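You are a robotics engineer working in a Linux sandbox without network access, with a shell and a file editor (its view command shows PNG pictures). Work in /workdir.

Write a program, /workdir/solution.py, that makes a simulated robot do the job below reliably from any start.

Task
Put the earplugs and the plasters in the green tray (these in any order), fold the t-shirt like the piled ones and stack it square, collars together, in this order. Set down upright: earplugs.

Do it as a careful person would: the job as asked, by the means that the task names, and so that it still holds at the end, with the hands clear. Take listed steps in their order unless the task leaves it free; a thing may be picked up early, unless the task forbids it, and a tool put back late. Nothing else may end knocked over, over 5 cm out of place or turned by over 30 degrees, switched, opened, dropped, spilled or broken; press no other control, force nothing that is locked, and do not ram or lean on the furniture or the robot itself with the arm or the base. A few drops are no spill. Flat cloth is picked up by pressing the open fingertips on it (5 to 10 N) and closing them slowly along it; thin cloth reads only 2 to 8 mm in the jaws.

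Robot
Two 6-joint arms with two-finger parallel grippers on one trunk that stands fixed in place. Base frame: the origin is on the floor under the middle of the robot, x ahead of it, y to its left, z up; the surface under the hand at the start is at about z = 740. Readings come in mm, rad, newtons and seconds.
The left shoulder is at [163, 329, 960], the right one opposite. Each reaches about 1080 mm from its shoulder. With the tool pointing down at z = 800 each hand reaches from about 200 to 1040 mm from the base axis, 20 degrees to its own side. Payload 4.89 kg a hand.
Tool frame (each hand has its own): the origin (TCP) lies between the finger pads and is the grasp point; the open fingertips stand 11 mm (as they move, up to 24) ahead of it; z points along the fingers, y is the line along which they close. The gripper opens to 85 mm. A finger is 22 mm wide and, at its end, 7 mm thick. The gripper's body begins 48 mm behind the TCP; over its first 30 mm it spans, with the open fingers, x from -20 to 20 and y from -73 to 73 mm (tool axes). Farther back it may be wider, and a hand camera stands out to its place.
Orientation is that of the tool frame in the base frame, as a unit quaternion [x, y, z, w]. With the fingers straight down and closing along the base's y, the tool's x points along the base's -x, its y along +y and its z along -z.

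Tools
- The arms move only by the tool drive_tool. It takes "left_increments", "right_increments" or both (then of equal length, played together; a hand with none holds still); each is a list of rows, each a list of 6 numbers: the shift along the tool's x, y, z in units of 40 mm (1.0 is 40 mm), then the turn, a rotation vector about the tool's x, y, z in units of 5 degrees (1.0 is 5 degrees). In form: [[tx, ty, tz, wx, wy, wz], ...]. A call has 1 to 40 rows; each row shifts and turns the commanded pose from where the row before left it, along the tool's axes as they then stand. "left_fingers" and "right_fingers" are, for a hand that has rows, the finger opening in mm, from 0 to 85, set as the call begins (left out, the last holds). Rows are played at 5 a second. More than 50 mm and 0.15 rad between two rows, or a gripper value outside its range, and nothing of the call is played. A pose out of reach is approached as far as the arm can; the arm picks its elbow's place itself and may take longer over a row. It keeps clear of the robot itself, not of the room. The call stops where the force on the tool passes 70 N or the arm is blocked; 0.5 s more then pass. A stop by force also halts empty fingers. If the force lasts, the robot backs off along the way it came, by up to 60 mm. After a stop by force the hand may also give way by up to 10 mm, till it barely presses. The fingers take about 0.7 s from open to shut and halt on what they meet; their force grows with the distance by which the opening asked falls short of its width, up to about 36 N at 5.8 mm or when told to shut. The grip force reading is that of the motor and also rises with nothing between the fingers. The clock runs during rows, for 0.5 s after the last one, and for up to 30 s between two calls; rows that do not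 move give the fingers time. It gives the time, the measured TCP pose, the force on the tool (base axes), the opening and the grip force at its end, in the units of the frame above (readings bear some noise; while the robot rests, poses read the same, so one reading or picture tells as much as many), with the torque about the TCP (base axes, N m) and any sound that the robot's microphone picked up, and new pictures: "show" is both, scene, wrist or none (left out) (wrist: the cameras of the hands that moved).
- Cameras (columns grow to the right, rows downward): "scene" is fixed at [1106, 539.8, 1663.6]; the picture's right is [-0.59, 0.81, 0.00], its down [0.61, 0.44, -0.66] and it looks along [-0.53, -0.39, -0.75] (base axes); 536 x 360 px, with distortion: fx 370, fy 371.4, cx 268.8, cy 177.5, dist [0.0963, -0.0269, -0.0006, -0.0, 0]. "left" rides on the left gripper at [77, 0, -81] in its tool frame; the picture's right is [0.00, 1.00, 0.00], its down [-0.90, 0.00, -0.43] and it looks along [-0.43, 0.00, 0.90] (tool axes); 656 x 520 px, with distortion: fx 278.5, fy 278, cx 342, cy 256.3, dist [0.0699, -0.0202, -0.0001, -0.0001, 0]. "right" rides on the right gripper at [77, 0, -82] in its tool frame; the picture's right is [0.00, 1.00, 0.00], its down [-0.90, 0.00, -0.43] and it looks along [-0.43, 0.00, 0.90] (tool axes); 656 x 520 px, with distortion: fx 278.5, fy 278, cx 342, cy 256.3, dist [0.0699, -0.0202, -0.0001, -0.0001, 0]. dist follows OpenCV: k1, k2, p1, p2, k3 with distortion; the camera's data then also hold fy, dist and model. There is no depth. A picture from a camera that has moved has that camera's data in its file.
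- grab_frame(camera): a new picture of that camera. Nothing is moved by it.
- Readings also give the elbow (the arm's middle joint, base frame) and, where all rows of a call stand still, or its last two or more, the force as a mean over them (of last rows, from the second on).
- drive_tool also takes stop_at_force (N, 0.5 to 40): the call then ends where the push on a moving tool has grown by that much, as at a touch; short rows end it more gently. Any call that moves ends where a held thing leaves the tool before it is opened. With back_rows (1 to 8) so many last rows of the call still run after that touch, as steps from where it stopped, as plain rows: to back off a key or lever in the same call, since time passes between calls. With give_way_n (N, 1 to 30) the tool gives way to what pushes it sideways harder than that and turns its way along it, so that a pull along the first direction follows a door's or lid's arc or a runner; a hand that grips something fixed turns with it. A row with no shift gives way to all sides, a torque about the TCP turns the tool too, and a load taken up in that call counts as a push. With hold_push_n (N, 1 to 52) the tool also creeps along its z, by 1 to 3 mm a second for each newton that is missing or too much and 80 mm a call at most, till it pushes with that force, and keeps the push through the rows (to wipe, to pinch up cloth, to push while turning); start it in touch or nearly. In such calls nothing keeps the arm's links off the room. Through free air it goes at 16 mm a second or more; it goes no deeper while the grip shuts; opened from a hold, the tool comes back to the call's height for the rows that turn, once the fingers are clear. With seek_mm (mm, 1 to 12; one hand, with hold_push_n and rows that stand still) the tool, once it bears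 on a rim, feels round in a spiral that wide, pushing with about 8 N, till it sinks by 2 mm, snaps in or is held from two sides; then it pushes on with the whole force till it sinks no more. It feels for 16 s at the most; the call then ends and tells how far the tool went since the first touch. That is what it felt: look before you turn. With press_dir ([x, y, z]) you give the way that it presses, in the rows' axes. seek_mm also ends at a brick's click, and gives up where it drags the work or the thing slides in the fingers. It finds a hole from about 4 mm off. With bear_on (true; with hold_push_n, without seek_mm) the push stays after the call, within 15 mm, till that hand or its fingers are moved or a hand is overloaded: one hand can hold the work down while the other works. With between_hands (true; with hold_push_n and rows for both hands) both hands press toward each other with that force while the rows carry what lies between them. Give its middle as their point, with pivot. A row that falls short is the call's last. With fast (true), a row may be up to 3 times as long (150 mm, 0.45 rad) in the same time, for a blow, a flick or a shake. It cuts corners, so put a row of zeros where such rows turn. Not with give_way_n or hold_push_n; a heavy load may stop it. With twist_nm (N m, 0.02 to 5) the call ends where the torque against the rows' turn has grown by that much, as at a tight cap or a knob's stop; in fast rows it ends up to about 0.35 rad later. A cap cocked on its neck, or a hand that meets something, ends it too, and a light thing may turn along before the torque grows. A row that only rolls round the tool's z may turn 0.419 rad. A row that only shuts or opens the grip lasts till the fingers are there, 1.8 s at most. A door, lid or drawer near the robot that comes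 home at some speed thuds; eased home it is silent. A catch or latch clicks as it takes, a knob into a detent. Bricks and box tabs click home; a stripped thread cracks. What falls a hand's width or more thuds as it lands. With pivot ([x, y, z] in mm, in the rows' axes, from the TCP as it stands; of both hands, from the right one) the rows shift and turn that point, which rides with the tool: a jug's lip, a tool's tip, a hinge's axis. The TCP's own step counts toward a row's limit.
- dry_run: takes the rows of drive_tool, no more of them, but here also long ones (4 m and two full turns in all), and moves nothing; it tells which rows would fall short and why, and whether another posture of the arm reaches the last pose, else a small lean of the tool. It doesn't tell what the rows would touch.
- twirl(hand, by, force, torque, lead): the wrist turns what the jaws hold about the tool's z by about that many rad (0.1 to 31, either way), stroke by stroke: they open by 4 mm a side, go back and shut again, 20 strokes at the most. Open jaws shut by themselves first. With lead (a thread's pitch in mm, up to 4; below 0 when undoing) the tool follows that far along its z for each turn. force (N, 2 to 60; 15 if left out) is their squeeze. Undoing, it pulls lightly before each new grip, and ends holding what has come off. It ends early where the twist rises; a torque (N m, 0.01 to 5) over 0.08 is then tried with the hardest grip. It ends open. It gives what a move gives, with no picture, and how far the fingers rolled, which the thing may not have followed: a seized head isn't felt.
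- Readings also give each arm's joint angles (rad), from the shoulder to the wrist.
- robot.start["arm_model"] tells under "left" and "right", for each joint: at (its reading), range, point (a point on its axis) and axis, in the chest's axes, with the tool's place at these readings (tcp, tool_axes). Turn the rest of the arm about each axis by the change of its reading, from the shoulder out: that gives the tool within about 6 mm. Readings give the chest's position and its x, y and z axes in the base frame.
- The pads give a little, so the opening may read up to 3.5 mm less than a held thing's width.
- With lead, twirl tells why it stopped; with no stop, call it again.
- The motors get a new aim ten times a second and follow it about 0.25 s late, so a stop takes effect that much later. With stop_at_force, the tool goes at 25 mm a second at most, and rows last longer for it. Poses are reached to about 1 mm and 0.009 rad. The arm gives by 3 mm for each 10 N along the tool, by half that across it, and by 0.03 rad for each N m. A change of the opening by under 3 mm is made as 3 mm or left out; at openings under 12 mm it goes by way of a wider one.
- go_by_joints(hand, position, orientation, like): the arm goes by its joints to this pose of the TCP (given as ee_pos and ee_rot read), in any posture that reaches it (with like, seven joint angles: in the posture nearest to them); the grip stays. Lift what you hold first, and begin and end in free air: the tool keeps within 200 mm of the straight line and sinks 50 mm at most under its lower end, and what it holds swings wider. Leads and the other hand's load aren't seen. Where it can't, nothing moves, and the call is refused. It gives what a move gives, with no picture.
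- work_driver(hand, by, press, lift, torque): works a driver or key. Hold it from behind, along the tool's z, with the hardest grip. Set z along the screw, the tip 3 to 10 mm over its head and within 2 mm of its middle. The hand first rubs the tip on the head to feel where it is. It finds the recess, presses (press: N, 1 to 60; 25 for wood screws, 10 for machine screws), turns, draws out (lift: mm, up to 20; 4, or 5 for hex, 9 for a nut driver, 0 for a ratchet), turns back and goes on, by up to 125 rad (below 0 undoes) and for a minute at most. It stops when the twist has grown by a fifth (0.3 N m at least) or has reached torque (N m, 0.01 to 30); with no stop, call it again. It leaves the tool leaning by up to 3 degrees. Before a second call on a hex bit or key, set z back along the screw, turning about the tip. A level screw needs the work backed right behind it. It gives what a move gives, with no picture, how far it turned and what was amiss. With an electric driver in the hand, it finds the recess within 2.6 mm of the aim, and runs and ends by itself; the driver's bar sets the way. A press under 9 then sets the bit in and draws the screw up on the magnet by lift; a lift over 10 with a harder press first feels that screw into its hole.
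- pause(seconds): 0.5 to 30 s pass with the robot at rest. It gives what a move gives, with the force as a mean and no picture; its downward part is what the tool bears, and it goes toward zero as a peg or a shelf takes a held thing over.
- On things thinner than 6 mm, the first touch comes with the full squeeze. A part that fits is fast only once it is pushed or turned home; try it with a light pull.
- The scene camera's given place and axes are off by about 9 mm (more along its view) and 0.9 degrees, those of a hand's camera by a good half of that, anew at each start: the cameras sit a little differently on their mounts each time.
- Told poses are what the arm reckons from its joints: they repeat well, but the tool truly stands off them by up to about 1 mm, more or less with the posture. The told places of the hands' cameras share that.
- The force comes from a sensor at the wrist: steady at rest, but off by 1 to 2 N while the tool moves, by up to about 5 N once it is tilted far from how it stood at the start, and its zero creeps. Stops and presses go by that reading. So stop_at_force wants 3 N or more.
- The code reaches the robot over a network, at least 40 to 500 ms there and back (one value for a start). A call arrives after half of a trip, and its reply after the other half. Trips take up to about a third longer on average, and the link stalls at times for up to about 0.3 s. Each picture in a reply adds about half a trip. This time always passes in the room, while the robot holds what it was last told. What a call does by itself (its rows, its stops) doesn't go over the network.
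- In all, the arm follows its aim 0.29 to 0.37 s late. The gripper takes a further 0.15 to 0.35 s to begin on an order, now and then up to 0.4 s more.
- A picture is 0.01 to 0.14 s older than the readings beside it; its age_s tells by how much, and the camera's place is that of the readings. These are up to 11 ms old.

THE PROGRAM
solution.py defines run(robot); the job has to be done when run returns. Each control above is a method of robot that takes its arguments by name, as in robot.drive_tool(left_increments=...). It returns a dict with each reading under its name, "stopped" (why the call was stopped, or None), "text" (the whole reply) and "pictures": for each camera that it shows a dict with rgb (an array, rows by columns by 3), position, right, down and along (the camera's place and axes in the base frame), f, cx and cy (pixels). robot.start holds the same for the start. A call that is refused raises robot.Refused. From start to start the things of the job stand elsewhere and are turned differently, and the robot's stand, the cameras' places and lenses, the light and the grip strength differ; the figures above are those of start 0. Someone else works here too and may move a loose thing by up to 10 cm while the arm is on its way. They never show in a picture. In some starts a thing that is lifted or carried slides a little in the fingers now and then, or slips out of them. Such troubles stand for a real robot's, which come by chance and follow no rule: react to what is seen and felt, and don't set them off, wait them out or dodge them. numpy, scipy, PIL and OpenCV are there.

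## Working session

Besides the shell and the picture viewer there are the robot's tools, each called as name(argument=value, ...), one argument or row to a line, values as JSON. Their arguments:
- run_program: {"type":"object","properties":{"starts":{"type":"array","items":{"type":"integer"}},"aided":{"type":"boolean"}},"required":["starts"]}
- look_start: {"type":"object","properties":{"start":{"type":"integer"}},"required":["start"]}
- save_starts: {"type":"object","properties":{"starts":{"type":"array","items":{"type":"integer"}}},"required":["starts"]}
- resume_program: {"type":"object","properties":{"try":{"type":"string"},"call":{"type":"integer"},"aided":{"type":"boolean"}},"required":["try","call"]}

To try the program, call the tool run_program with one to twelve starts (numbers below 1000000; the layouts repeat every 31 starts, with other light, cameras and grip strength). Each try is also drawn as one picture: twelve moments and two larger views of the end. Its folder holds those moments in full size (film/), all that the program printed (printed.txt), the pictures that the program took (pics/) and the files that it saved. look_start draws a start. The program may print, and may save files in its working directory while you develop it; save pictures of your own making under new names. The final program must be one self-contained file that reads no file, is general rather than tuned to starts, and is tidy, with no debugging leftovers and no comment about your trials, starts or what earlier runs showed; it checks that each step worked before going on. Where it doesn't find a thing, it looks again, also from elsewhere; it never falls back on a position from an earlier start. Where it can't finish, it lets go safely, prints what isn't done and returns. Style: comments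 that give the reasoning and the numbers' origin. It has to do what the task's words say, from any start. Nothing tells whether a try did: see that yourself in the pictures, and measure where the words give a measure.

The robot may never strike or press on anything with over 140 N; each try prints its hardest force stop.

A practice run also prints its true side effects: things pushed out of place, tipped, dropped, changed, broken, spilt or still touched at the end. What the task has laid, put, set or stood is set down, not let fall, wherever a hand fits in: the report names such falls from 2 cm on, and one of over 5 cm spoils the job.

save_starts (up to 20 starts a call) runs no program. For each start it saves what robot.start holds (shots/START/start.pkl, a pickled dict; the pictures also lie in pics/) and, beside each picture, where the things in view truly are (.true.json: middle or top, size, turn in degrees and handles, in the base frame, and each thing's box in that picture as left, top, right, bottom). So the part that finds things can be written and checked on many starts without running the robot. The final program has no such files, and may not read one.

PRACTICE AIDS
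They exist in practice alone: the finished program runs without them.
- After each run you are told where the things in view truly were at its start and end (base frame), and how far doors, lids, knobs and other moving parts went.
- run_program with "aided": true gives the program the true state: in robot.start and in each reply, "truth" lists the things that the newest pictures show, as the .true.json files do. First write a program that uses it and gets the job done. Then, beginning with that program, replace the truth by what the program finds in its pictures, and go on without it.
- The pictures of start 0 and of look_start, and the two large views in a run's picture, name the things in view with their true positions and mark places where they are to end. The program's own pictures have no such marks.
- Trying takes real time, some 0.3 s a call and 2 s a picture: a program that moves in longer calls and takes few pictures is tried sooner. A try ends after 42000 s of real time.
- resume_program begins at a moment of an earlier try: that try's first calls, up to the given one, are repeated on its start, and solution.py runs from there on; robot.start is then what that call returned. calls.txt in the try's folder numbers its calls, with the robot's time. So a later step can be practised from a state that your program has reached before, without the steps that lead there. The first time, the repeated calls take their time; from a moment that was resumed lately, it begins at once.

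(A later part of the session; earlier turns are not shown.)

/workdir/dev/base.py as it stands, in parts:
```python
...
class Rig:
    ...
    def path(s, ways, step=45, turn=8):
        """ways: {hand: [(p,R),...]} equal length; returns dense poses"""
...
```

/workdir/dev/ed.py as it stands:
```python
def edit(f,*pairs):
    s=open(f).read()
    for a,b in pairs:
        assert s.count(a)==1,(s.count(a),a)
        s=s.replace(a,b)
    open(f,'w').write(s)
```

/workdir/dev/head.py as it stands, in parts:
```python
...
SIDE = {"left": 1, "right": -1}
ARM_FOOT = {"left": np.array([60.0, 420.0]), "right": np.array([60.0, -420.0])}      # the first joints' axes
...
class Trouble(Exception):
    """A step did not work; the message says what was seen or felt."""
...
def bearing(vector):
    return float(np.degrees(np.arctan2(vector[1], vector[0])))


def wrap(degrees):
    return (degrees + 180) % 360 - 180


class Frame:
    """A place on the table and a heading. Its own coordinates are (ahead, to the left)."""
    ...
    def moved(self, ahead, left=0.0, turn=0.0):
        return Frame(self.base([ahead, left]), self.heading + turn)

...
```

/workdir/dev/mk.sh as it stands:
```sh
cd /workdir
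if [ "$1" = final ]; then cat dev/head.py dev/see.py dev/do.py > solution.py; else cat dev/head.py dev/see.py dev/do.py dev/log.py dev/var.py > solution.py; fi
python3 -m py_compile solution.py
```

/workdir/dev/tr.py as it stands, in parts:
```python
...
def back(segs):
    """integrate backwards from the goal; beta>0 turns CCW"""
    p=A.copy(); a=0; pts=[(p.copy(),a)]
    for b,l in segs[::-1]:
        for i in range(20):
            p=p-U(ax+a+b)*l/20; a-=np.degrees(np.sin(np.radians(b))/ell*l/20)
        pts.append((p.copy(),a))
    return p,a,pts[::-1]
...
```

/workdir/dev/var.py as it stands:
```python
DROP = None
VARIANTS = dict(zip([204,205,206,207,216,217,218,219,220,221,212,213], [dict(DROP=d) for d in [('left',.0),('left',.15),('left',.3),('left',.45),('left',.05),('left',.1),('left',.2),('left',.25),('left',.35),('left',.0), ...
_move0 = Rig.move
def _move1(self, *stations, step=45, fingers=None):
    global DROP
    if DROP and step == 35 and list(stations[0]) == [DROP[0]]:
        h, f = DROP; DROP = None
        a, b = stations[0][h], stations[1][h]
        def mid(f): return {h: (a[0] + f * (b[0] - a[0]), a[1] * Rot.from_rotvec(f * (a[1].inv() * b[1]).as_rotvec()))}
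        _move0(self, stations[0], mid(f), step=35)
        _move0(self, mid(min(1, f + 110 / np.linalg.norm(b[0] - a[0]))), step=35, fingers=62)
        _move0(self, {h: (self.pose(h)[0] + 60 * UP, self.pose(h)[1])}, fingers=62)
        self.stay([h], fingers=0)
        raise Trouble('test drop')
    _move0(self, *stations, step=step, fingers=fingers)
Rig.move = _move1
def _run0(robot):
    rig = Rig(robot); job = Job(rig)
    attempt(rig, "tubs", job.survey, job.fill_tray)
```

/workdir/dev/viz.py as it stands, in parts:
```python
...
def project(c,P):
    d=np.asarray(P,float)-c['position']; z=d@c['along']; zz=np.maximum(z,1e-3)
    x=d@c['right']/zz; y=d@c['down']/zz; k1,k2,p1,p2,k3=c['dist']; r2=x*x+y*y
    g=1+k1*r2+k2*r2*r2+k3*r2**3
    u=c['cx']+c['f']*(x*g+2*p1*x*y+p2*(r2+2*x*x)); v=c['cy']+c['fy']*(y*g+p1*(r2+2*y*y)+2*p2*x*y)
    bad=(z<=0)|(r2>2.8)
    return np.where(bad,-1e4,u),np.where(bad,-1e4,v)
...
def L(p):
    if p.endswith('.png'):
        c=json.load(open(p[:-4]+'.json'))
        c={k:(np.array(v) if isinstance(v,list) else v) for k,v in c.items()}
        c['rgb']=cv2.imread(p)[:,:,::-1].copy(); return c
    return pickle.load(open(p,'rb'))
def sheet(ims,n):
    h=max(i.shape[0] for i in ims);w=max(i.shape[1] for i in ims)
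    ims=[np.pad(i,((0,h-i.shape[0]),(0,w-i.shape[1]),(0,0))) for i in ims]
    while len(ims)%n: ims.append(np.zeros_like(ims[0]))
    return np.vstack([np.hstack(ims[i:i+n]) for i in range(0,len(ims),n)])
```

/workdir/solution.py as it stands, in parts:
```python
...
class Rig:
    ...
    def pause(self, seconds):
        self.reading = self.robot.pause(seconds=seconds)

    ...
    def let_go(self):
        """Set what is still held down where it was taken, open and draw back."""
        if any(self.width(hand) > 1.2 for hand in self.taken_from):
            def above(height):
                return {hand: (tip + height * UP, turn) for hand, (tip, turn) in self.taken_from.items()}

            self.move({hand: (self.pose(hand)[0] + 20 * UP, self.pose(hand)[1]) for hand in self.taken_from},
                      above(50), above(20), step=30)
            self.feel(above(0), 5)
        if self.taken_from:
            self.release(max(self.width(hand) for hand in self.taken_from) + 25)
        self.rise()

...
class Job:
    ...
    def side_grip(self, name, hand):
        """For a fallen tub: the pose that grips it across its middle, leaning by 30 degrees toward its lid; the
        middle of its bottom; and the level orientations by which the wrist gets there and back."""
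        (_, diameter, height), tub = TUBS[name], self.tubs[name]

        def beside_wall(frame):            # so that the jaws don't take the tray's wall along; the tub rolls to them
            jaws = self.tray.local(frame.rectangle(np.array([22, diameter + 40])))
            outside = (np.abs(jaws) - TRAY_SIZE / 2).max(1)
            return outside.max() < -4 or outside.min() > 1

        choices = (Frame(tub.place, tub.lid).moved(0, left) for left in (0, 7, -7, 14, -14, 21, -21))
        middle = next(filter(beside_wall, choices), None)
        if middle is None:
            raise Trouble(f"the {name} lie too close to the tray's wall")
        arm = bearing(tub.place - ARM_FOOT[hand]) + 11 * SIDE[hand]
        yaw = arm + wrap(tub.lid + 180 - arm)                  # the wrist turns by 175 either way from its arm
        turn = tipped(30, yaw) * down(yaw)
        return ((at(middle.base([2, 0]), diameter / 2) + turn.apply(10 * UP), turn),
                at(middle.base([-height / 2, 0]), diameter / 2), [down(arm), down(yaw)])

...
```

```bash
cd /workdir; for n in 204 218; do sed -n '12,44p' runs/031_start$n/log.txt | cut -c1-330; echo; done; grep -h ">> tray.*Tub" runs/031*/log.txt | grep -v "None), 'plasters': Tub" | grep -o "Tub([^)]*,[0-9]\+)" | sort -u | tr '\n' ' '
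```

```text
#10 t20 r67 _move1:move |l [677,515,846] F[0,0,0] w85.1 |r [479,-559,1070] F[1,0,0] w85.1  
#11 view left
#12 t22 r76 _move1:move |l [677,515,815] F[0,0,0] w66.2  
#13 t26 r86 carry:feel |l [676,514,766] F[0,0,0] w66.2  
#14 t29 r95 carry:stay |l [676,514,766] F[0,0,0] w43.3  
#15 t33 r111 _move1:move |r [532,123,1221] F[1,0,0] w85.1  
#16 view right
>> tray [549.  411.3] 89.7
#17 t35 r122 _move1:move |l [677,516,810] F[0,0,0] w31.8 stopped in row 3 (left hand): the held thing left the tool; the commanded pose is now the  [('stopped in row 3 (left hand)', 'the held thing left the tool; the commanded pose is now the measured one')]
#18 t37 r127 _move1:move |l [676,514,786] F[0,0,0] w0.0  
#19 t39 r133 let_go:feel |l [677,515,766] F[0,0,0] w0.0  
#20 t41 r139 let_go:stay |l [677,515,766] F[1,0,0] w24.8  
#21 t43 r144 let_go:rise |l [676,515,890] F[0,0,-1] w24.8  
#22 t47 r155 _move1:move |l [504,411,1000] F[0,0,0] w84.7 |r [479,-561,1070] F[0,0,0] w85.1  
#23 view left
>> tray [549.  411.4] 90.1 {'earplugs': None, 'plasters': None}
#24 t50 r164 _move1:move |l [633,516,1090] F[0,0,-1] w84.7 |r [481,-560,1070] F[1,0,-1] w85.1  
#25 view left
>> the tub of earplugs Tub([734. 545.],24)
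#26 t54 r175 _move1:move |l [479,560,1070] F[0,0,0] w84.7 |r [635,-245,1089] F[1,0,0] w85.1  
#27 view right
>> the tub of plasters Tub([ 678. -244.],None)
#28 t59 r191 _move1:move |l [734,545,845] F[0,0,0] w84.7 |r [480,-559,1069] F[0,0,0] w85.1  
#29 view left
#30 t69 r218 _move1:move |l [732,544,844] F[0,0,0] w84.7  
#31 t71 r224 _move1:move |l [741,546,826] F[0,0,-1] w65.9  [('left hand out of reach, approached as far as the arm can', 'row 2 (row 2: joint 6 at its end (1 is at the shoulder); short by 8.0 mm and 0.07 rad)')]
#32 t73 r227 let_go:rise |l [753,551,888] F[0,0,-1] w65.9  
#33 t78 r239 _move1:move |l [504,411,1000] F[0,0,-1] w84.7 |r [481,-561,1069] F[0,0,0] w85.1  
#34 view left
>> tray [548.6 411.4] 90.2 {'earplugs': None, 'plasters': None}
#35 t81 r248 _move1:move |l [689,547,1089] F[0,0,0] w84.7 |r [479,-560,1070] F[0,0,0] w85.1  
#36 view left
>> the tub of earplugs Tub([735. 546.],32)

#10 t17 r59 _move1:move |l [705,322,845] F[0,0,1] w85.3 |r [480,-559,1070] F[0,0,0] w85.3  
#11 view left
#12 t18 r67 _move1:move |l [703,322,815] F[0,0,1] w66.4  
#13 t22 r77 carry:feel |l [705,323,765] F[0,0,1] w66.4  
#14 t24 r86 carry:stay |l [705,323,765] F[0,0,1] w42.9  
#15 t28 r99 _move1:move |r [531,19,1218] F[0,0,0] w85.3  
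#16 view right
>> tray [548.  310.9] 90.5
#17 t30 r108 _move1:move |l [673,327,810] F[0,-1,0] w42.9  
#18 t31 r114 _move1:move |l [564,342,810] F[1,0,1] w62.3  
#19 t33 r118 _move1:move |l [564,342,870] F[0,0,0] w62.3  
#20 t35 r123 _move1:stay |l [564,342,870] F[0,0,0] w0.0  
#21 t36 r129 let_go:stay |l [564,342,870] F[0,0,0] w24.9  
#22 t40 r140 _move1:move |l [503,310,1001] F[0,-1,1] w85.3 |r [479,-560,1070] F[1,0,0] w85.3  
#23 view left
>> tray [548.5 309.1] 89.9 {'earplugs': Tub([712. 338.],176), 'plasters': None}
#24 t42 r149 _move1:move |l [480,560,1071] F[0,0,0] w85.3 |r [631,-347,1089] F[-1,1,-1] w85.3  
#25 view right
>> the tub of plasters Tub([ 672. -346.],None)
#26 t46 r160 _move1:move |l [711,338,843] F[0,0,1] w85.3 |r [479,-560,1070] F[0,0,-1] w85.3  
#27 view left
#28 t48 r169 hover:rise |l [711,338,890] F[0,0,0] w85.3  
#29 t50 r172 _move1:move |l [699,343,846] F[0,-1,0] w85.3 |r [480,-560,1070] F[0,0,0] w85.3  
#30 view left
#31 t58 r196 _move1:move |l [698,341,843] F[0,-1,0] w85.3  
#32 t60 r201 _move1:move |l [714,342,814] F[-1,-1,2] w66.4  [('left hand out of reach, approached as far as the arm can', 'row 3 (row 3: joint 6 at its end (1 is at the shoulder); short by 8.0 mm and 0.07 rad)')]
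#33 t61 r204 let_go:rise |l [738,344,886] F[0,-2,2] w66.4  
#34 t66 r217 _move1:move |l [503,308,1000] F[0,0,1] w85.3 |r [480,-560,1070] F[0,0,-1] w85.3  
#35 view left
>> tray [548.6 309.1] 89.9 {'earplugs': Tub([709. 340.],184), 'plasters': None}
#36 t70 r228 _move1:move |l [481,559,1072] F[1,0,0] w85.3 |r [627,-348,1088] F[0,1,0] w85.3  
#37 view right
>> the tub of plasters Tub([ 673. -347.],None)

Tub([567. 270.],184) Tub([652. 345.],288) Tub([686. 334.],240) Tub([698. 341.],8) Tub([709. 340.],184) Tub([712. 338.],176) Tub([712. 341.],184) Tub([713. 338.],176) Tub([725. 296.],336) Tub([739. 340.],312) 
```

```bash
cd /workdir; python3 - <<'EOF'
import sys; sys.path.insert(0,'dev')
from ed import edit
edit('dev/do.py',
('''        choices = (Frame(tub.place, tub.lid).moved(0, left) for left in (0, 7, -7, 14, -14, 21, -21))
        middle = next(filter(beside_wall, choices), None)
        if middle is None:
            raise Trouble(f"the {name} lie too close to the tray's wall")
        arm = bearing(tub.place - ARM_FOOT[hand]) + 11 * SIDE[hand]
        yaw = arm + wrap(tub.lid + 180 - arm)                  # the wrist turns by 175 either way from its arm
''','''        # The wrist turns by 175 at most from the arm's plane; what lacks then, the closing jaws turn the tub by.
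        arm = bearing(tub.place - ARM_FOOT[hand]) + 11 * SIDE[hand]
        yaw = arm + np.clip(wrap(tub.lid + 180 - arm), -168, 168)
        choices = (Frame(tub.place, yaw + 180).moved(0, left) for left in (0, 7, -7, 14, -14, 21, -21))
        middle = next(filter(beside_wall, choices), None)
        if middle is None:
            raise Trouble(f"the {name} lie too close to the tray's wall")
'''),
('''        """Set what is still held down where it was taken, open and draw back."""
''','''        """Set what is still held down where it was taken, open and draw back."""
        self.pause(0.7)                    # jaws that have just lost their load take so long to shut
'''))
s=open('dev/var.py').read()
import re
s=re.sub(r'VARIANTS = .*', "VARIANTS = dict(zip([204,218,222,223,224,225,226,227,228,229,230,231], [dict(DROP=d) for d in [('left',.0),('left',.2),('left',.3),('left',.45),('left',.05),('left',.1),('left',.2),('left',.25),('left',.35),('left',.0),('left',.4),('left',.15)]]))", s)
open('dev/var.py','w').write(s)
EOF
bash dev/mk.sh
```

```text
(no output)
```

run_program(
  starts=[204,218,222,223,224,225,226,227,228,229,230,231],
  aided=true,
)

```text
start 204: the program ran to its end; ended at 552 s after 306 calls; force stops 0; side effects: earplugs was let fall 3 cm into its place; picture: runs/032_start204/film.png
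truly, at the start (base frame, mm): earplugs middle [676.0, 514.0, 766.0], turned 172.0 degrees; green tray top [548.0, 410.0, 744.0], turned -90.0 degrees; plasters middle [680.0, -244.0, 762.0], turned -90.0 degrees; orange t-shirt middle [757.0, 71.0, 750.0], its own corners (two of the hem, then the upper outer ends) [[500.0, 256.0, 742.0], [524.0, -218.0, 750.0], [897.0, -243.0, 743.0], [821.0, 438.0, 766.0]], the middle of its top edge [985.0, 114.0, 742.0], 70% lying open; green tray middle [548.0, 410.0, 755.0], turned -90.0 degrees
truly, at the end (base frame, mm): earplugs middle [757.0, 582.0, 766.0], turned 74.0 degrees; green tray top [548.0, 410.0, 744.0], turned -90.0 degrees; plasters middle [680.0, -244.0, 762.0], turned -90.0 degrees; orange t-shirt middle [757.0, 71.0, 750.0], its own corners (two of the hem, then the upper outer ends) [[500.0, 256.0, 742.0], [524.0, -218.0, 750.0], [897.0, -243.0, 743.0], [821.0, 438.0, 766.0]], the middle of its top edge [985.0, 114.0, 742.0], 70% lying open; green tray middle [548.0, 410.0, 755.0], turned -90.0 degrees; folded orange t-shirt middle [703.0, -475.0, 769.0], turned -91.0 degrees; folded orange t-shirt middle [708.0, -485.0, 749.0], turned -93.0 degrees
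Looking again, as test drop
Looking again, as stopped in row 5 (left hand): the held thing left the tool; the commanded pose is now the measured one
Looking again, as the tub of earplugs is not where it was seen
Looking again, as the tub of earplugs is not where it was seen
Looking again, as the tub of earplugs is not where it was seen
Looking again, as the tub of earplugs can't be seen
Not done: tubs, as the earplugs and the plasters don't stand in their place.

start 218: the program ran to its end; ended at 100 s after 50 calls; force stops 0; side effects: none; picture: runs/032_start218/film.png
truly, at the start (base frame, mm): earplugs middle [705.0, 324.0, 766.0], turned -100.0 degrees; green tray top [548.0, 310.0, 744.0], turned -90.0 degrees; plasters middle [674.0, -347.0, 762.0], turned -101.0 degrees; orange t-shirt middle [757.0, -29.0, 750.0], its own corners (two of the hem, then the upper outer ends) [[500.0, 156.0, 742.0], [524.0, -318.0, 750.0], [897.0, -343.0, 743.0], [821.0, 338.0, 766.0]], the middle of its top edge [985.0, 14.0, 742.0], 70% lying open; green tray middle [548.0, 310.0, 755.0], turned -90.0 degrees; folded orange t-shirt middle [729.0, -563.0, 769.0], turned -79.0 degrees; folded orange t-shirt middle [734.0, -563.0, 749.0], turned -82.0 degrees
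truly, at the end (base frame, mm): earplugs middle [545.0, 344.0, 770.0], turned -37.0 degrees; green tray top [544.0, 310.0, 744.0], turned -89.0 degrees; plasters middle [546.0, 274.0, 766.0], turned -101.0 degrees; orange t-shirt middle [757.0, -29.0, 750.0], its own corners (two of the hem, then the upper outer ends) [[500.0, 156.0, 742.0], [524.0, -318.0, 750.0], [897.0, -343.0, 743.0], [821.0, 338.0, 766.0]], the middle of its top edge [985.0, 14.0, 742.0], 70% lying open; green tray middle [544.0, 310.0, 755.0], turned -89.0 degrees; folded orange t-shirt middle [729.0, -563.0, 769.0], turned -79.0 degrees; folded orange t-shirt middle [734.0, -563.0, 749.0], turned -82.0 degrees
Looking again, as test drop

start 222: the program ran to its end; ended at 155 s after 70 calls; force stops 0; side effects: none; picture: runs/032_start222/film.png
truly, at the start (base frame, mm): earplugs middle [698.0, 370.0, 766.0], turned 35.0 degrees; green tray top [548.0, 260.0, 744.0], turned -90.0 degrees; plasters middle [684.0, -399.0, 762.0], turned -60.0 degrees; orange t-shirt middle [757.0, -79.0, 750.0], its own corners (two of the hem, then the upper outer ends) [[500.0, 106.0, 742.0], [524.0, -367.0, 750.0], [897.0, -393.0, 743.0], [821.0, 289.0, 766.0]], the middle of its top edge [985.0, -36.0, 742.0], 70% lying open; green tray middle [548.0, 260.0, 755.0], turned -90.0 degrees
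truly, at the end (base frame, mm): earplugs middle [547.0, 294.0, 770.0], turned -23.0 degrees; green tray top [548.0, 260.0, 744.0], turned -90.0 degrees; plasters middle [548.0, 224.0, 766.0], turned -55.0 degrees; orange t-shirt middle [757.0, -79.0, 750.0], its own corners (two of the hem, then the upper outer ends) [[500.0, 106.0, 742.0], [524.0, -367.0, 750.0], [897.0, -393.0, 743.0], [821.0, 289.0, 766.0]], the middle of its top edge [985.0, -36.0, 742.0], 70% lying open; green tray middle [548.0, 260.0, 755.0], turned -90.0 degrees; folded orange t-shirt middle [674.0, -623.0, 769.0], turned -86.0 degrees; folded orange t-shirt middle [679.0, -627.0, 749.0], turned -88.0 degrees
Looking again, as test drop
Looking again, as stopped in row 5 (left hand): the held thing left the tool; the commanded pose is now the measured one

start 223: the program ran to its end; ended at 161 s after 72 calls; force stops 0; side effects: none; picture: runs/032_start223/film.png
truly, at the start (base frame, mm): earplugs middle [691.0, 436.0, 766.0], turned -1.0 degrees; green tray top [548.0, 360.0, 744.0], turned -90.0 degrees; plasters middle [738.0, -271.0, 762.0], turned -86.0 degrees; orange t-shirt middle [757.0, 21.0, 750.0], its own corners (two of the hem, then the upper outer ends) [[500.0, 206.0, 742.0], [524.0, -268.0, 750.0], [897.0, -293.0, 743.0], [821.0, 388.0, 766.0]], the middle of its top edge [985.0, 64.0, 742.0], 70% lying open; green tray middle [548.0, 360.0, 755.0], turned -90.0 degrees
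truly, at the end (base frame, mm): earplugs middle [550.0, 376.0, 766.0], turned 137.0 degrees; green tray top [548.0, 360.0, 744.0], turned -90.0 degrees; plasters middle [738.0, -271.0, 762.0], turned -86.0 degrees; orange t-shirt middle [757.0, 21.0, 750.0], its own corners (two of the hem, then the upper outer ends) [[500.0, 206.0, 742.0], [524.0, -268.0, 750.0], [897.0, -293.0, 743.0], [821.0, 388.0, 766.0]], the middle of its top edge [985.0, 64.0, 742.0], 70% lying open; green tray middle [548.0, 360.0, 755.0], turned -90.0 degrees; folded orange t-shirt middle [739.0, -524.0, 769.0], turned -75.0 degrees
Looking again, as test drop
Looking again, as the earplugs lie too close to the tray's wall
Looking again, as the earplugs lie too close to the tray's wall
Looking again, as the earplugs lie too close to the tray's wall
Looking again, as the earplugs lie too close to the tray's wall
Looking again, as the jaws read 13.7 mm where the earplugs should be
Not done: tubs, as the earplugs and the plasters don't stand in their place.

start 224: the program ran to its end; ended at 123 s after 53 calls; force stops 0; side effects: none; picture: runs/032_start224/film.png
truly, at the start (base frame, mm): earplugs middle [744.0, 378.0, 766.0], turned -67.0 degrees; green tray top [598.0, 360.0, 744.0], turned -90.0 degrees; plasters middle [802.0, -314.0, 762.0], turned -93.0 degrees; orange t-shirt middle [807.0, 21.0, 750.0], its own corners (two of the hem, then the upper outer ends) [[550.0, 206.0, 742.0], [574.0, -268.0, 750.0], [947.0, -293.0, 743.0], [871.0, 388.0, 766.0]], the middle of its top edge [1035.0, 64.0, 742.0], 70% lying open; green tray middle [598.0, 360.0, 755.0], turned -90.0 degrees
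truly, at the end (base frame, mm): earplugs middle [600.0, 395.0, 770.0], turned -156.0 degrees; green tray top [598.0, 360.0, 744.0], turned -90.0 degrees; plasters middle [600.0, 327.0, 766.0], turned -99.0 degrees; orange t-shirt middle [807.0, 21.0, 750.0], its own corners (two of the hem, then the upper outer ends) [[550.0, 206.0, 742.0], [574.0, -268.0, 750.0], [947.0, -293.0, 743.0], [871.0, 388.0, 766.0]], the middle of its top edge [1035.0, 64.0, 742.0], 70% lying open; green tray middle [598.0, 360.0, 755.0], turned -90.0 degrees; folded orange t-shirt middle [749.0, -545.0, 769.0], turned -75.0 degrees; folded orange t-shirt middle [754.0, -550.0, 749.0], turned -77.0 degrees
Looking again, as test drop

start 225: the program ran to its end; ended at 138 s after 53 calls; force stops 0; side effects: none; picture: runs/032_start225/film.png
truly, at the start (base frame, mm): earplugs middle [752.0, 412.0, 766.0], turned -79.0 degrees; green tray top [598.0, 360.0, 744.0], turned -90.0 degrees; plasters middle [792.0, -304.0, 762.0], turned -92.0 degrees; orange t-shirt middle [807.0, 21.0, 750.0], its own corners (two of the hem, then the upper outer ends) [[550.0, 206.0, 742.0], [574.0, -268.0, 750.0], [947.0, -293.0, 743.0], [871.0, 388.0, 766.0]], the middle of its top edge [1035.0, 64.0, 742.0], 70% lying open; green tray middle [598.0, 360.0, 755.0], turned -90.0 degrees
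truly, at the end (base frame, mm): earplugs middle [599.0, 395.0, 770.0], turned 167.0 degrees; green tray top [598.0, 360.0, 744.0], turned -90.0 degrees; plasters middle [597.0, 326.0, 766.0], turned -76.0 degrees; orange t-shirt middle [807.0, 21.0, 750.0], its own corners (two of the hem, then the upper outer ends) [[550.0, 206.0, 742.0], [574.0, -268.0, 750.0], [947.0, -293.0, 743.0], [871.0, 388.0, 766.0]], the middle of its top edge [1035.0, 64.0, 742.0], 70% lying open; green tray middle [598.0, 360.0, 755.0], turned -90.0 degrees; folded orange t-shirt middle [729.0, -506.0, 769.0], turned -92.0 degrees; folded orange t-shirt middle [734.0, -517.0, 749.0], turned -95.0 degrees
Looking again, as test drop

start 226: the program ran to its end; ended at 115 s after 53 calls; force stops 0; side effects: none; picture: runs/032_start226/film.png
truly, at the start (base frame, mm): earplugs middle [746.0, 254.0, 766.0], turned -167.0 degrees; green tray top [598.0, 210.0, 744.0], turned -90.0 degrees; plasters middle [733.0, -465.0, 762.0], turned -51.0 degrees; orange t-shirt middle [807.0, -129.0, 750.0], its own corners (two of the hem, then the upper outer ends) [[550.0, 56.0, 742.0], [574.0, -418.0, 750.0], [947.0, -443.0, 743.0], [871.0, 238.0, 766.0]], the middle of its top edge [1035.0, -86.0, 742.0], 70% lying open; green tray middle [598.0, 210.0, 755.0], turned -90.0 degrees
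truly, at the end (base frame, mm): earplugs middle [599.0, 245.0, 770.0], turned 148.0 degrees; green tray top [598.0, 210.0, 744.0], turned -90.0 degrees; plasters middle [598.0, 178.0, 766.0], turned -52.0 degrees; orange t-shirt middle [807.0, -129.0, 750.0], its own corners (two of the hem, then the upper outer ends) [[550.0, 56.0, 742.0], [574.0, -418.0, 750.0], [947.0, -443.0, 743.0], [871.0, 238.0, 766.0]], the middle of its top edge [1035.0, -86.0, 742.0], 70% lying open; green tray middle [598.0, 210.0, 755.0], turned -90.0 degrees
Looking again, as test drop

start 227: the program ran to its end; ended at 105 s after 54 calls; force stops 0; side effects: none; picture: runs/032_start227/film.png
truly, at the start (base frame, mm): earplugs middle [664.0, 325.0, 766.0], turned -75.0 degrees; green tray top [548.0, 360.0, 744.0], turned -90.0 degrees; plasters middle [690.0, -291.0, 762.0], turned -85.0 degrees; orange t-shirt middle [757.0, 21.0, 750.0], its own corners (two of the hem, then the upper outer ends) [[500.0, 206.0, 742.0], [524.0, -268.0, 750.0], [897.0, -293.0, 743.0], [821.0, 388.0, 766.0]], the middle of its top edge [985.0, 64.0, 742.0], 70% lying open; green tray middle [548.0, 360.0, 755.0], turned -90.0 degrees
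truly, at the end (base frame, mm): earplugs middle [548.0, 398.0, 770.0], turned 30.0 degrees; green tray top [548.0, 360.0, 744.0], turned -90.0 degrees; plasters middle [550.0, 326.0, 766.0], turned -85.0 degrees; orange t-shirt middle [757.0, 21.0, 750.0], its own corners (two of the hem, then the upper outer ends) [[500.0, 206.0, 742.0], [524.0, -268.0, 750.0], [897.0, -293.0, 743.0], [821.0, 388.0, 766.0]], the middle of its top edge [985.0, 64.0, 742.0], 70% lying open; green tray middle [548.0, 360.0, 755.0], turned -90.0 degrees; folded orange t-shirt middle [756.0, -545.0, 769.0], turned -90.0 degrees; folded orange t-shirt middle [762.0, -553.0, 749.0], turned -93.0 degrees
Looking again, as test drop

start 228: the program ran to its end; ended at 126 s after 58 calls; force stops 0; side effects: none; picture: runs/032_start228/film.png
truly, at the start (base frame, mm): earplugs middle [737.0, 175.0, 766.0], turned -109.0 degrees; green tray top [598.0, 210.0, 744.0], turned -90.0 degrees; plasters middle [768.0, -452.0, 762.0], turned -70.0 degrees; orange t-shirt middle [807.0, -129.0, 750.0], its own corners (two of the hem, then the upper outer ends) [[550.0, 56.0, 742.0], [574.0, -418.0, 750.0], [947.0, -443.0, 743.0], [871.0, 238.0, 766.0]], the middle of its top edge [1035.0, -86.0, 742.0], 70% lying open; green tray middle [598.0, 210.0, 755.0], turned -90.0 degrees; folded orange t-shirt middle [736.0, -668.0, 769.0], turned -97.0 degrees; folded orange t-shirt middle [740.0, -681.0, 749.0], turned -99.0 degrees
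truly, at the end (base frame, mm): earplugs middle [598.0, 248.0, 770.0], turned -25.0 degrees; green tray top [598.0, 210.0, 744.0], turned -90.0 degrees; plasters middle [599.0, 177.0, 766.0], turned -71.0 degrees; orange t-shirt middle [807.0, -129.0, 750.0], its own corners (two of the hem, then the upper outer ends) [[550.0, 56.0, 742.0], [574.0, -418.0, 750.0], [947.0, -443.0, 743.0], [871.0, 238.0, 766.0]], the middle of its top edge [1035.0, -86.0, 742.0], 70% lying open; green tray middle [598.0, 210.0, 755.0], turned -90.0 degrees; folded orange t-shirt middle [736.0, -668.0, 769.0], turned -97.0 degrees; folded orange t-shirt middle [740.0, -681.0, 749.0], turned -99.0 degrees
Looking again, as test drop

start 229: the program ran to its end; ended at 120 s after 53 calls; force stops 0; side effects: none; picture: runs/032_start229/film.png
truly, at the start (base frame, mm): earplugs middle [718.0, 377.0, 766.0], turned 103.0 degrees; green tray top [598.0, 260.0, 744.0], turned -90.0 degrees; plasters middle [791.0, -412.0, 762.0], turned -85.0 degrees; orange t-shirt middle [807.0, -79.0, 750.0], its own corners (two of the hem, then the upper outer ends) [[550.0, 106.0, 742.0], [574.0, -368.0, 750.0], [947.0, -393.0, 743.0], [871.0, 288.0, 766.0]], the middle of its top edge [1035.0, -36.0, 742.0], 70% lying open; green tray middle [598.0, 260.0, 755.0], turned -90.0 degrees
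truly, at the end (base frame, mm): earplugs middle [599.0, 294.0, 770.0], turned 31.0 degrees; green tray top [598.0, 260.0, 744.0], turned -90.0 degrees; plasters middle [595.0, 229.0, 766.0], turned -78.0 degrees; orange t-shirt middle [807.0, -79.0, 750.0], its own corners (two of the hem, then the upper outer ends) [[550.0, 106.0, 742.0], [574.0, -368.0, 750.0], [947.0, -393.0, 743.0], [871.0, 288.0, 766.0]], the middle of its top edge [1035.0, -36.0, 742.0], 70% lying open; green tray middle [598.0, 260.0, 755.0], turned -90.0 degrees; folded orange t-shirt middle [785.0, -618.0, 769.0], turned -95.0 degrees
Looking again, as test drop

start 230: the program ran to its end; ended at 132 s after 58 calls; force stops 0; side effects: none; picture: runs/032_start230/film.png
truly, at the start (base frame, mm): earplugs middle [752.0, 236.0, 766.0], turned 102.0 degrees; green tray top [598.0, 210.0, 744.0], turned -90.0 degrees; plasters middle [718.0, -451.0, 762.0], turned -99.0 degrees; orange t-shirt middle [807.0, -129.0, 750.0], its own corners (two of the hem, then the upper outer ends) [[550.0, 56.0, 742.0], [574.0, -418.0, 750.0], [947.0, -443.0, 743.0], [871.0, 238.0, 766.0]], the middle of its top edge [1035.0, -86.0, 742.0], 70% lying open; green tray middle [598.0, 210.0, 755.0], turned -90.0 degrees; folded orange t-shirt middle [801.0, -655.0, 769.0], turned -93.0 degrees
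truly, at the end (base frame, mm): earplugs middle [576.0, 241.0, 770.0], turned 8.0 degrees; green tray top [578.0, 207.0, 744.0], turned -87.0 degrees; plasters middle [579.0, 175.0, 766.0], turned -96.0 degrees; orange t-shirt middle [807.0, -129.0, 750.0], its own corners (two of the hem, then the upper outer ends) [[550.0, 56.0, 742.0], [574.0, -418.0, 750.0], [947.0, -443.0, 743.0], [871.0, 238.0, 766.0]], the middle of its top edge [1035.0, -86.0, 742.0], 70% lying open; green tray middle [578.0, 207.0, 755.0], turned -87.0 degrees
Looking again, as test drop

start 231: the program ran to its end; ended at 130 s after 53 calls; force stops 0; side effects: none; picture: runs/032_start231/film.png
truly, at the start (base frame, mm): earplugs middle [802.0, 471.0, 766.0], turned 61.0 degrees; green tray top [548.0, 360.0, 744.0], turned -90.0 degrees; plasters middle [724.0, -276.0, 762.0], turned -97.0 degrees; orange t-shirt middle [757.0, 21.0, 750.0], its own corners (two of the hem, then the upper outer ends) [[500.0, 206.0, 742.0], [524.0, -268.0, 750.0], [897.0, -293.0, 743.0], [821.0, 388.0, 766.0]], the middle of its top edge [985.0, 64.0, 742.0], 70% lying open; green tray middle [548.0, 360.0, 755.0], turned -90.0 degrees
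truly, at the end (base frame, mm): earplugs middle [549.0, 395.0, 770.0], turned -39.0 degrees; green tray top [548.0, 360.0, 744.0], turned -90.0 degrees; plasters middle [549.0, 327.0, 766.0], turned -124.0 degrees; orange t-shirt middle [757.0, 21.0, 750.0], its own corners (two of the hem, then the upper outer ends) [[500.0, 206.0, 742.0], [524.0, -268.0, 750.0], [897.0, -293.0, 743.0], [821.0, 388.0, 766.0]], the middle of its top edge [985.0, 64.0, 742.0], 70% lying open; green tray middle [548.0, 360.0, 755.0], turned -90.0 degrees; folded orange t-shirt middle [673.0, -513.0, 769.0], turned -85.0 degrees; folded orange t-shirt middle [678.0, -516.0, 749.0], turned -88.0 degrees
Looking again, as test drop
```

```bash
cd /workdir; for n in 204 222; do grep -v "view\|>> tray\|plasters" runs/032_start$n/log.txt | sed -n '12,40p' | cut -c1-170; echo; done; grep -v "view\|>> the tub of pl" runs/032_start223/log.txt | sed -n '14,70p' | cut -c1-150;  python3 - <<'EOF'
import sys; sys.path.insert(0,'dev')
from viz import *
ims=[]
for d in ('204','223'):
  k=0
  for f in sorted(glob.glob(f'runs/032_start{d}/v0[2-7]*left.pkl')):
    c=L(f); t=[t for t in c['truth'] if 'ear' in t['name']]
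    if not t: continue
    dist=np.linalg.norm(c['position']-t[0]['centre'])
    u,v=project(c,np.array(t[0]['centre'])); r=int(278*85/dist)
    im=cv2.getRectSubPix(c['rgb'][:,:,::-1].copy(),(2*r,2*r),(float(u),float(v))); im=cv2.resize(im,(220,220),interpolation=cv2.INTER_CUBIC)
    cv2.putText(im,f[-17:-9]+f" t{t[0]['tilt']} d{dist:.0f}",(3,15),0,.5,(255,0,255),1); ims.append(im); k+=1
    if k==12: break
cv2.imwrite('v/a.png',sheet(ims,6))
EOF
```

```text
#18 t37 r131 _move1:move |l [580,462,810] F[0,0,0] w61.4  
#19 t38 r135 _move1:move |l [580,462,871] F[0,0,0] w61.4  
#20 t41 r142 _move1:stay |l [580,462,871] F[0,0,0] w0.0  
#22 t44 r152 let_go:stay |l [580,462,871] F[0,0,0] w24.8  
#23 t48 r166 _move1:move |l [505,410,1000] F[0,0,-1] w85.1 |r [479,-560,1068] F[0,0,0] w85.1  
#25 t51 r175 _move1:move |l [535,462,1090] F[0,0,-1] w85.1 |r [481,-560,1070] F[0,0,0] w85.1  
>> the tub of earplugs Tub([699. 534.],40)
#27 t54 r188 _move1:move |l [480,561,1070] F[0,0,0] w85.1 |r [635,-243,1091] F[0,0,1] w85.1  
#29 t59 r203 _move1:move |l [701,532,846] F[0,0,0] w85.1 |r [479,-560,1071] F[0,0,0] w85.1  
#31 t68 r231 _move1:move |l [695,534,843] F[0,0,0] w85.1  
#32 t70 r237 _move1:move |l [715,547,797] F[0,-1,-2] w66.2  
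#33 t73 r247 carry:feel |l [695,533,753] F[0,-1,-2] w66.2  
#34 t76 r258 carry:stay |l [695,533,754] F[0,-1,-2] w43.3  
#35 t80 r275 _move1:move |r [535,121,1218] F[0,0,0] w85.1  
#37 t83 r286 _move1:move |l [695,533,808] F[0,0,-1] w0.0 stopped in row 5 (left hand): the held thing left the tool; the commanded pose is now the  [('stopped in row 5 (l
#39 t86 r295 let_go:stay |l [695,533,808] F[0,0,0] w24.8  
#40 t88 r299 let_go:rise |l [706,541,889] F[0,0,-1] w24.8  
#41 t93 r312 _move1:move |l [503,411,1000] F[0,0,-1] w84.7 |r [478,-561,1070] F[0,0,1] w85.1  
#43 t95 r320 _move1:move |l [651,534,1090] F[0,0,0] w84.7 |r [480,-559,1070] F[1,0,0] w85.1  
#45 t98 r327 _move1:move |l [689,533,1160] F[0,0,-1] w84.7 |r [481,-560,1070] F[0,0,0] w85.1  
#47 t100 r336 _move1:move |l [619,567,1160] F[0,0,-1] w84.7 |r [480,-560,1070] F[1,0,0] w85.1  
>> the tub of earplugs Tub([758. 575.],200)
#49 t104 r348 _move1:move |l [480,560,1070] F[0,0,-1] w84.7 |r [632,-243,1091] F[0,-1,1] w85.1  
#51 t108 r365 _move1:move |l [758,575,846] F[0,0,0] w84.7 |r [482,-561,1070] F[1,0,0] w85.1  
#53 t112 r378 _move1:move |l [712,575,1090] F[0,0,-1] w84.7 |r [480,-560,1070] F[1,0,0] w85.1  
#55 t114 r386 _move1:move |l [753,575,1159] F[0,0,0] w84.7 |r [479,-560,1070] F[2,0,0] w85.1  
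#57 t117 r396 _move1:move |l [680,609,1161] F[1,0,0] w84.7 |r [480,-560,1070] F[1,-1,0] w85.1  
#59 t120 r408 _move1:move |l [682,541,1161] F[0,0,-1] w84.7 |r [480,-561,1070] F[0,0,0] w85.1  
#61 t125 r424 _move1:move |l [556,-1,1141] F[0,0,-1] w84.7 |r [479,-558,1070] F[1,0,0] w85.1  

#18 t33 r118 _move1:move |l [554,298,810] F[0,0,0] w61.6  
#19 t34 r120 _move1:move |l [554,298,869] F[0,0,0] w61.6  
#20 t36 r125 _move1:stay |l [554,298,869] F[0,0,0] w0.0  
#22 t39 r135 let_go:stay |l [554,298,869] F[0,0,0] w24.8  
#23 t42 r145 _move1:move |l [503,261,1001] F[-1,0,0] w85.2 |r [482,-561,1069] F[0,0,0] w85.2  
#25 t44 r152 _move1:move |l [508,298,1090] F[0,0,0] w85.2 |r [480,-560,1070] F[0,1,0] w85.2  
>> the tub of earplugs Tub([684. 349.],24)
#27 t48 r164 _move1:move |l [481,560,1071] F[-1,0,0] w85.2 |r [638,-397,1090] F[0,0,0] w85.2  
#29 t53 r183 _move1:move |l [684,351,844] F[-1,0,0] w85.2 |r [480,-561,1071] F[0,0,0] w85.2  
#31 t61 r211 _move1:move |l [684,348,843] F[-1,0,0] w85.2  
#32 t63 r216 _move1:move |l [706,357,797] F[0,-1,-1] w66.0  
#33 t66 r226 carry:feel |l [684,347,754] F[0,1,-2] w66.0  
#34 t69 r235 carry:stay |l [684,347,754] F[0,0,-2] w42.4  
#35 t72 r250 _move1:move |r [535,-30,1218] F[0,0,0] w85.2  
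#37 t74 r260 _move1:move |l [683,347,806] F[0,0,-1] w0.0 stopped in row 5 (left hand): the held thing left the tool; the commanded pose is now the  [('stopped in row 5 (l
#39 t78 r270 let_go:stay |l [683,347,806] F[0,-1,-1] w24.8  
#40 t79 r274 let_go:rise |l [700,355,888] F[0,0,-1] w24.8  
#41 t84 r289 _move1:move |l [502,262,999] F[0,0,0] w85.2 |r [481,-560,1070] F[0,0,0] w85.2  
#43 t87 r300 _move1:move |l [481,560,1070] F[0,0,0] w85.2 |r [639,-397,1089] F[0,0,0] w85.2  
#45 t91 r311 _move1:move |l [721,312,845] F[0,0,0] w85.2 |r [480,-560,1071] F[1,0,1] w85.2  
#47 t98 r330 _move1:move |l [732,312,843] F[0,0,0] w85.2  
#48 t99 r335 _move1:move |l [732,336,796] F[1,0,0] w66.4  
#49 t104 r348 carry:feel |l [731,312,754] F[1,0,1] w66.4  
#50 t106 r359 carry:stay |l [732,312,754] F[1,0,0] w43.6  
#51 t110 r377 _move1:move |r [533,-31,1219] F[0,0,0] w85.2  
#53 t119 r415 _move1:move |l [546,286,783] F[2,0,0] w43.6  
#54 t121 r424 carry:feel |l [546,286,768] F[2,-1,0] w43.6 stopped in row 6 (left hand): the force on the tool changed by as much as was asked; the c [('stopped in row 6 (
#55 t123 r429 carry:stay |l [546,286,768] F[2,-1,1] w60.0  
#56 t124 r434 carry:rise |l [545,393,829] F[2,-1,0] w60.0  

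#19 t40 r140 _move1:move |l [548,394,870] F[1,-1,0] w61.9  
#20 t43 r147 _move1:stay |l [548,394,870] F[1,0,0] w0.0  
#22 t46 r157 let_go:stay |l [548,394,870] F[0,0,0] w24.8  
#23 t51 r169 _move1:move |l [504,361,1000] F[0,0,0] w84.8 |r [480,-561,1072] F[0,0,0] w85.1  
>> tray [548.9 360.3] 90.4 {'earplugs': Tub([584. 404.],40), 'plasters': None}
#25 t54 r182 _move1:move |l [480,560,1070] F[1,-1,1] w84.8 |r [692,-273,1090] F[0,0,0] w85.1  
#27 t59 r197 _move1:move |l [583,405,844] F[0,0,1] w84.8 |r [480,-559,1069] F[0,0,0] w85.1  
#30 t64 r213 let_go:rise |l [583,405,890] F[0,0,0] w84.8  
#31 t67 r222 _move1:move |l [504,360,1000] F[0,0,0] w84.8 |r [480,-560,1070] F[0,0,0] w85.1  
>> tray [548.5 360. ] 89.8 {'earplugs': Tub([583. 405.],40), 'plasters': None}
#33 t71 r233 _move1:move |l [479,560,1070] F[0,-1,0] w84.8 |r [691,-269,1091] F[0,0,0] w85.1  
#35 t75 r245 _move1:move |l [584,407,845] F[0,0,1] w84.8 |r [480,-561,1070] F[0,0,0] w85.1  
#38 t80 r258 let_go:rise |l [583,406,890] F[0,0,1] w84.8  
#39 t83 r267 _move1:move |l [504,360,1000] F[0,-1,0] w84.8 |r [480,-560,1071] F[0,0,0] w85.1  
>> tray [548.6 360.2] 89.9 {'earplugs': Tub([584. 405.],40), 'plasters': None}
#41 t87 r280 _move1:move |l [479,560,1070] F[0,-1,0] w84.8 |r [692,-271,1091] F[0,-1,0] w85.1  
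#43 t92 r296 _move1:move |l [584,405,845] F[0,-1,1] w84.8 |r [479,-559,1069] F[0,0,0] w85.1  
#46 t98 r318 _move1:move |l [504,360,1000] F[0,0,0] w84.8 |r [480,-560,1070] F[0,0,0] w85.1  
>> tray [548.6 360. ] 90.0 {'earplugs': Tub([584. 404.],40), 'plasters': None}
#48 t102 r331 _move1:move |l [480,560,1070] F[0,-1,0] w84.8 |r [692,-269,1089] F[0,0,0] w85.1  
#50 t107 r345 _move1:move |l [583,403,846] F[0,0,0] w84.8 |r [481,-562,1071] F[0,0,0] w85.1  
#53 t113 r366 _move1:move |l [504,360,1000] F[0,0,1] w84.8 |r [479,-560,1070] F[0,0,0] w85.1  
>> tray [548.7 359.8] 89.8 {'earplugs': Tub([585. 404.],40), 'plasters': None}
#55 t117 r379 _move1:move |l [481,560,1069] F[0,0,0] w84.8 |r [691,-270,1090] F[0,0,0] w85.1  
#57 t122 r393 _move1:move |l [586,405,845] F[0,0,0] w84.8 |r [480,-561,1070] F[0,0,0] w85.1  
#59 t131 r422 _move1:move |l [581,385,843] F[0,0,1] w84.8  
#60 t133 r427 _move1:move |l [607,382,796] F[0,-1,0] w66.1  
#61 t137 r441 carry:feel |l [581,385,753] F[-1,0,0] w66.1  
#62 t140 r452 carry:stay |l [581,385,753] F[1,-1,0] w13.7  
#64 t143 r468 _move1:move |l [581,385,773] F[-1,0,-1] w13.7  
#65 t145 r476 let_go:feel |l [582,385,753] F[-1,0,1] w13.7  
#66 t147 r483 let_go:stay |l [582,385,752] F[0,0,0] w39.2  
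#67 t149 r489 let_go:rise |l [650,383,872] F[0,0,0] w39.2  
#68 t154 r507 _move1:move |l [504,360,1000] F[0,-1,0] w85.1 |r [481,-560,1070] F[0,0,0] w85.1  
>> tray [548.5 359.9] 90.0 {'earplugs': Tub([549. 375.],64), 'plasters': None}
#70 t159 r522 _move1:move |l [480,560,1069] F[0,-1,0] w85.1 |r [690,-271,1091] F[0,0,0] w85.1  
```

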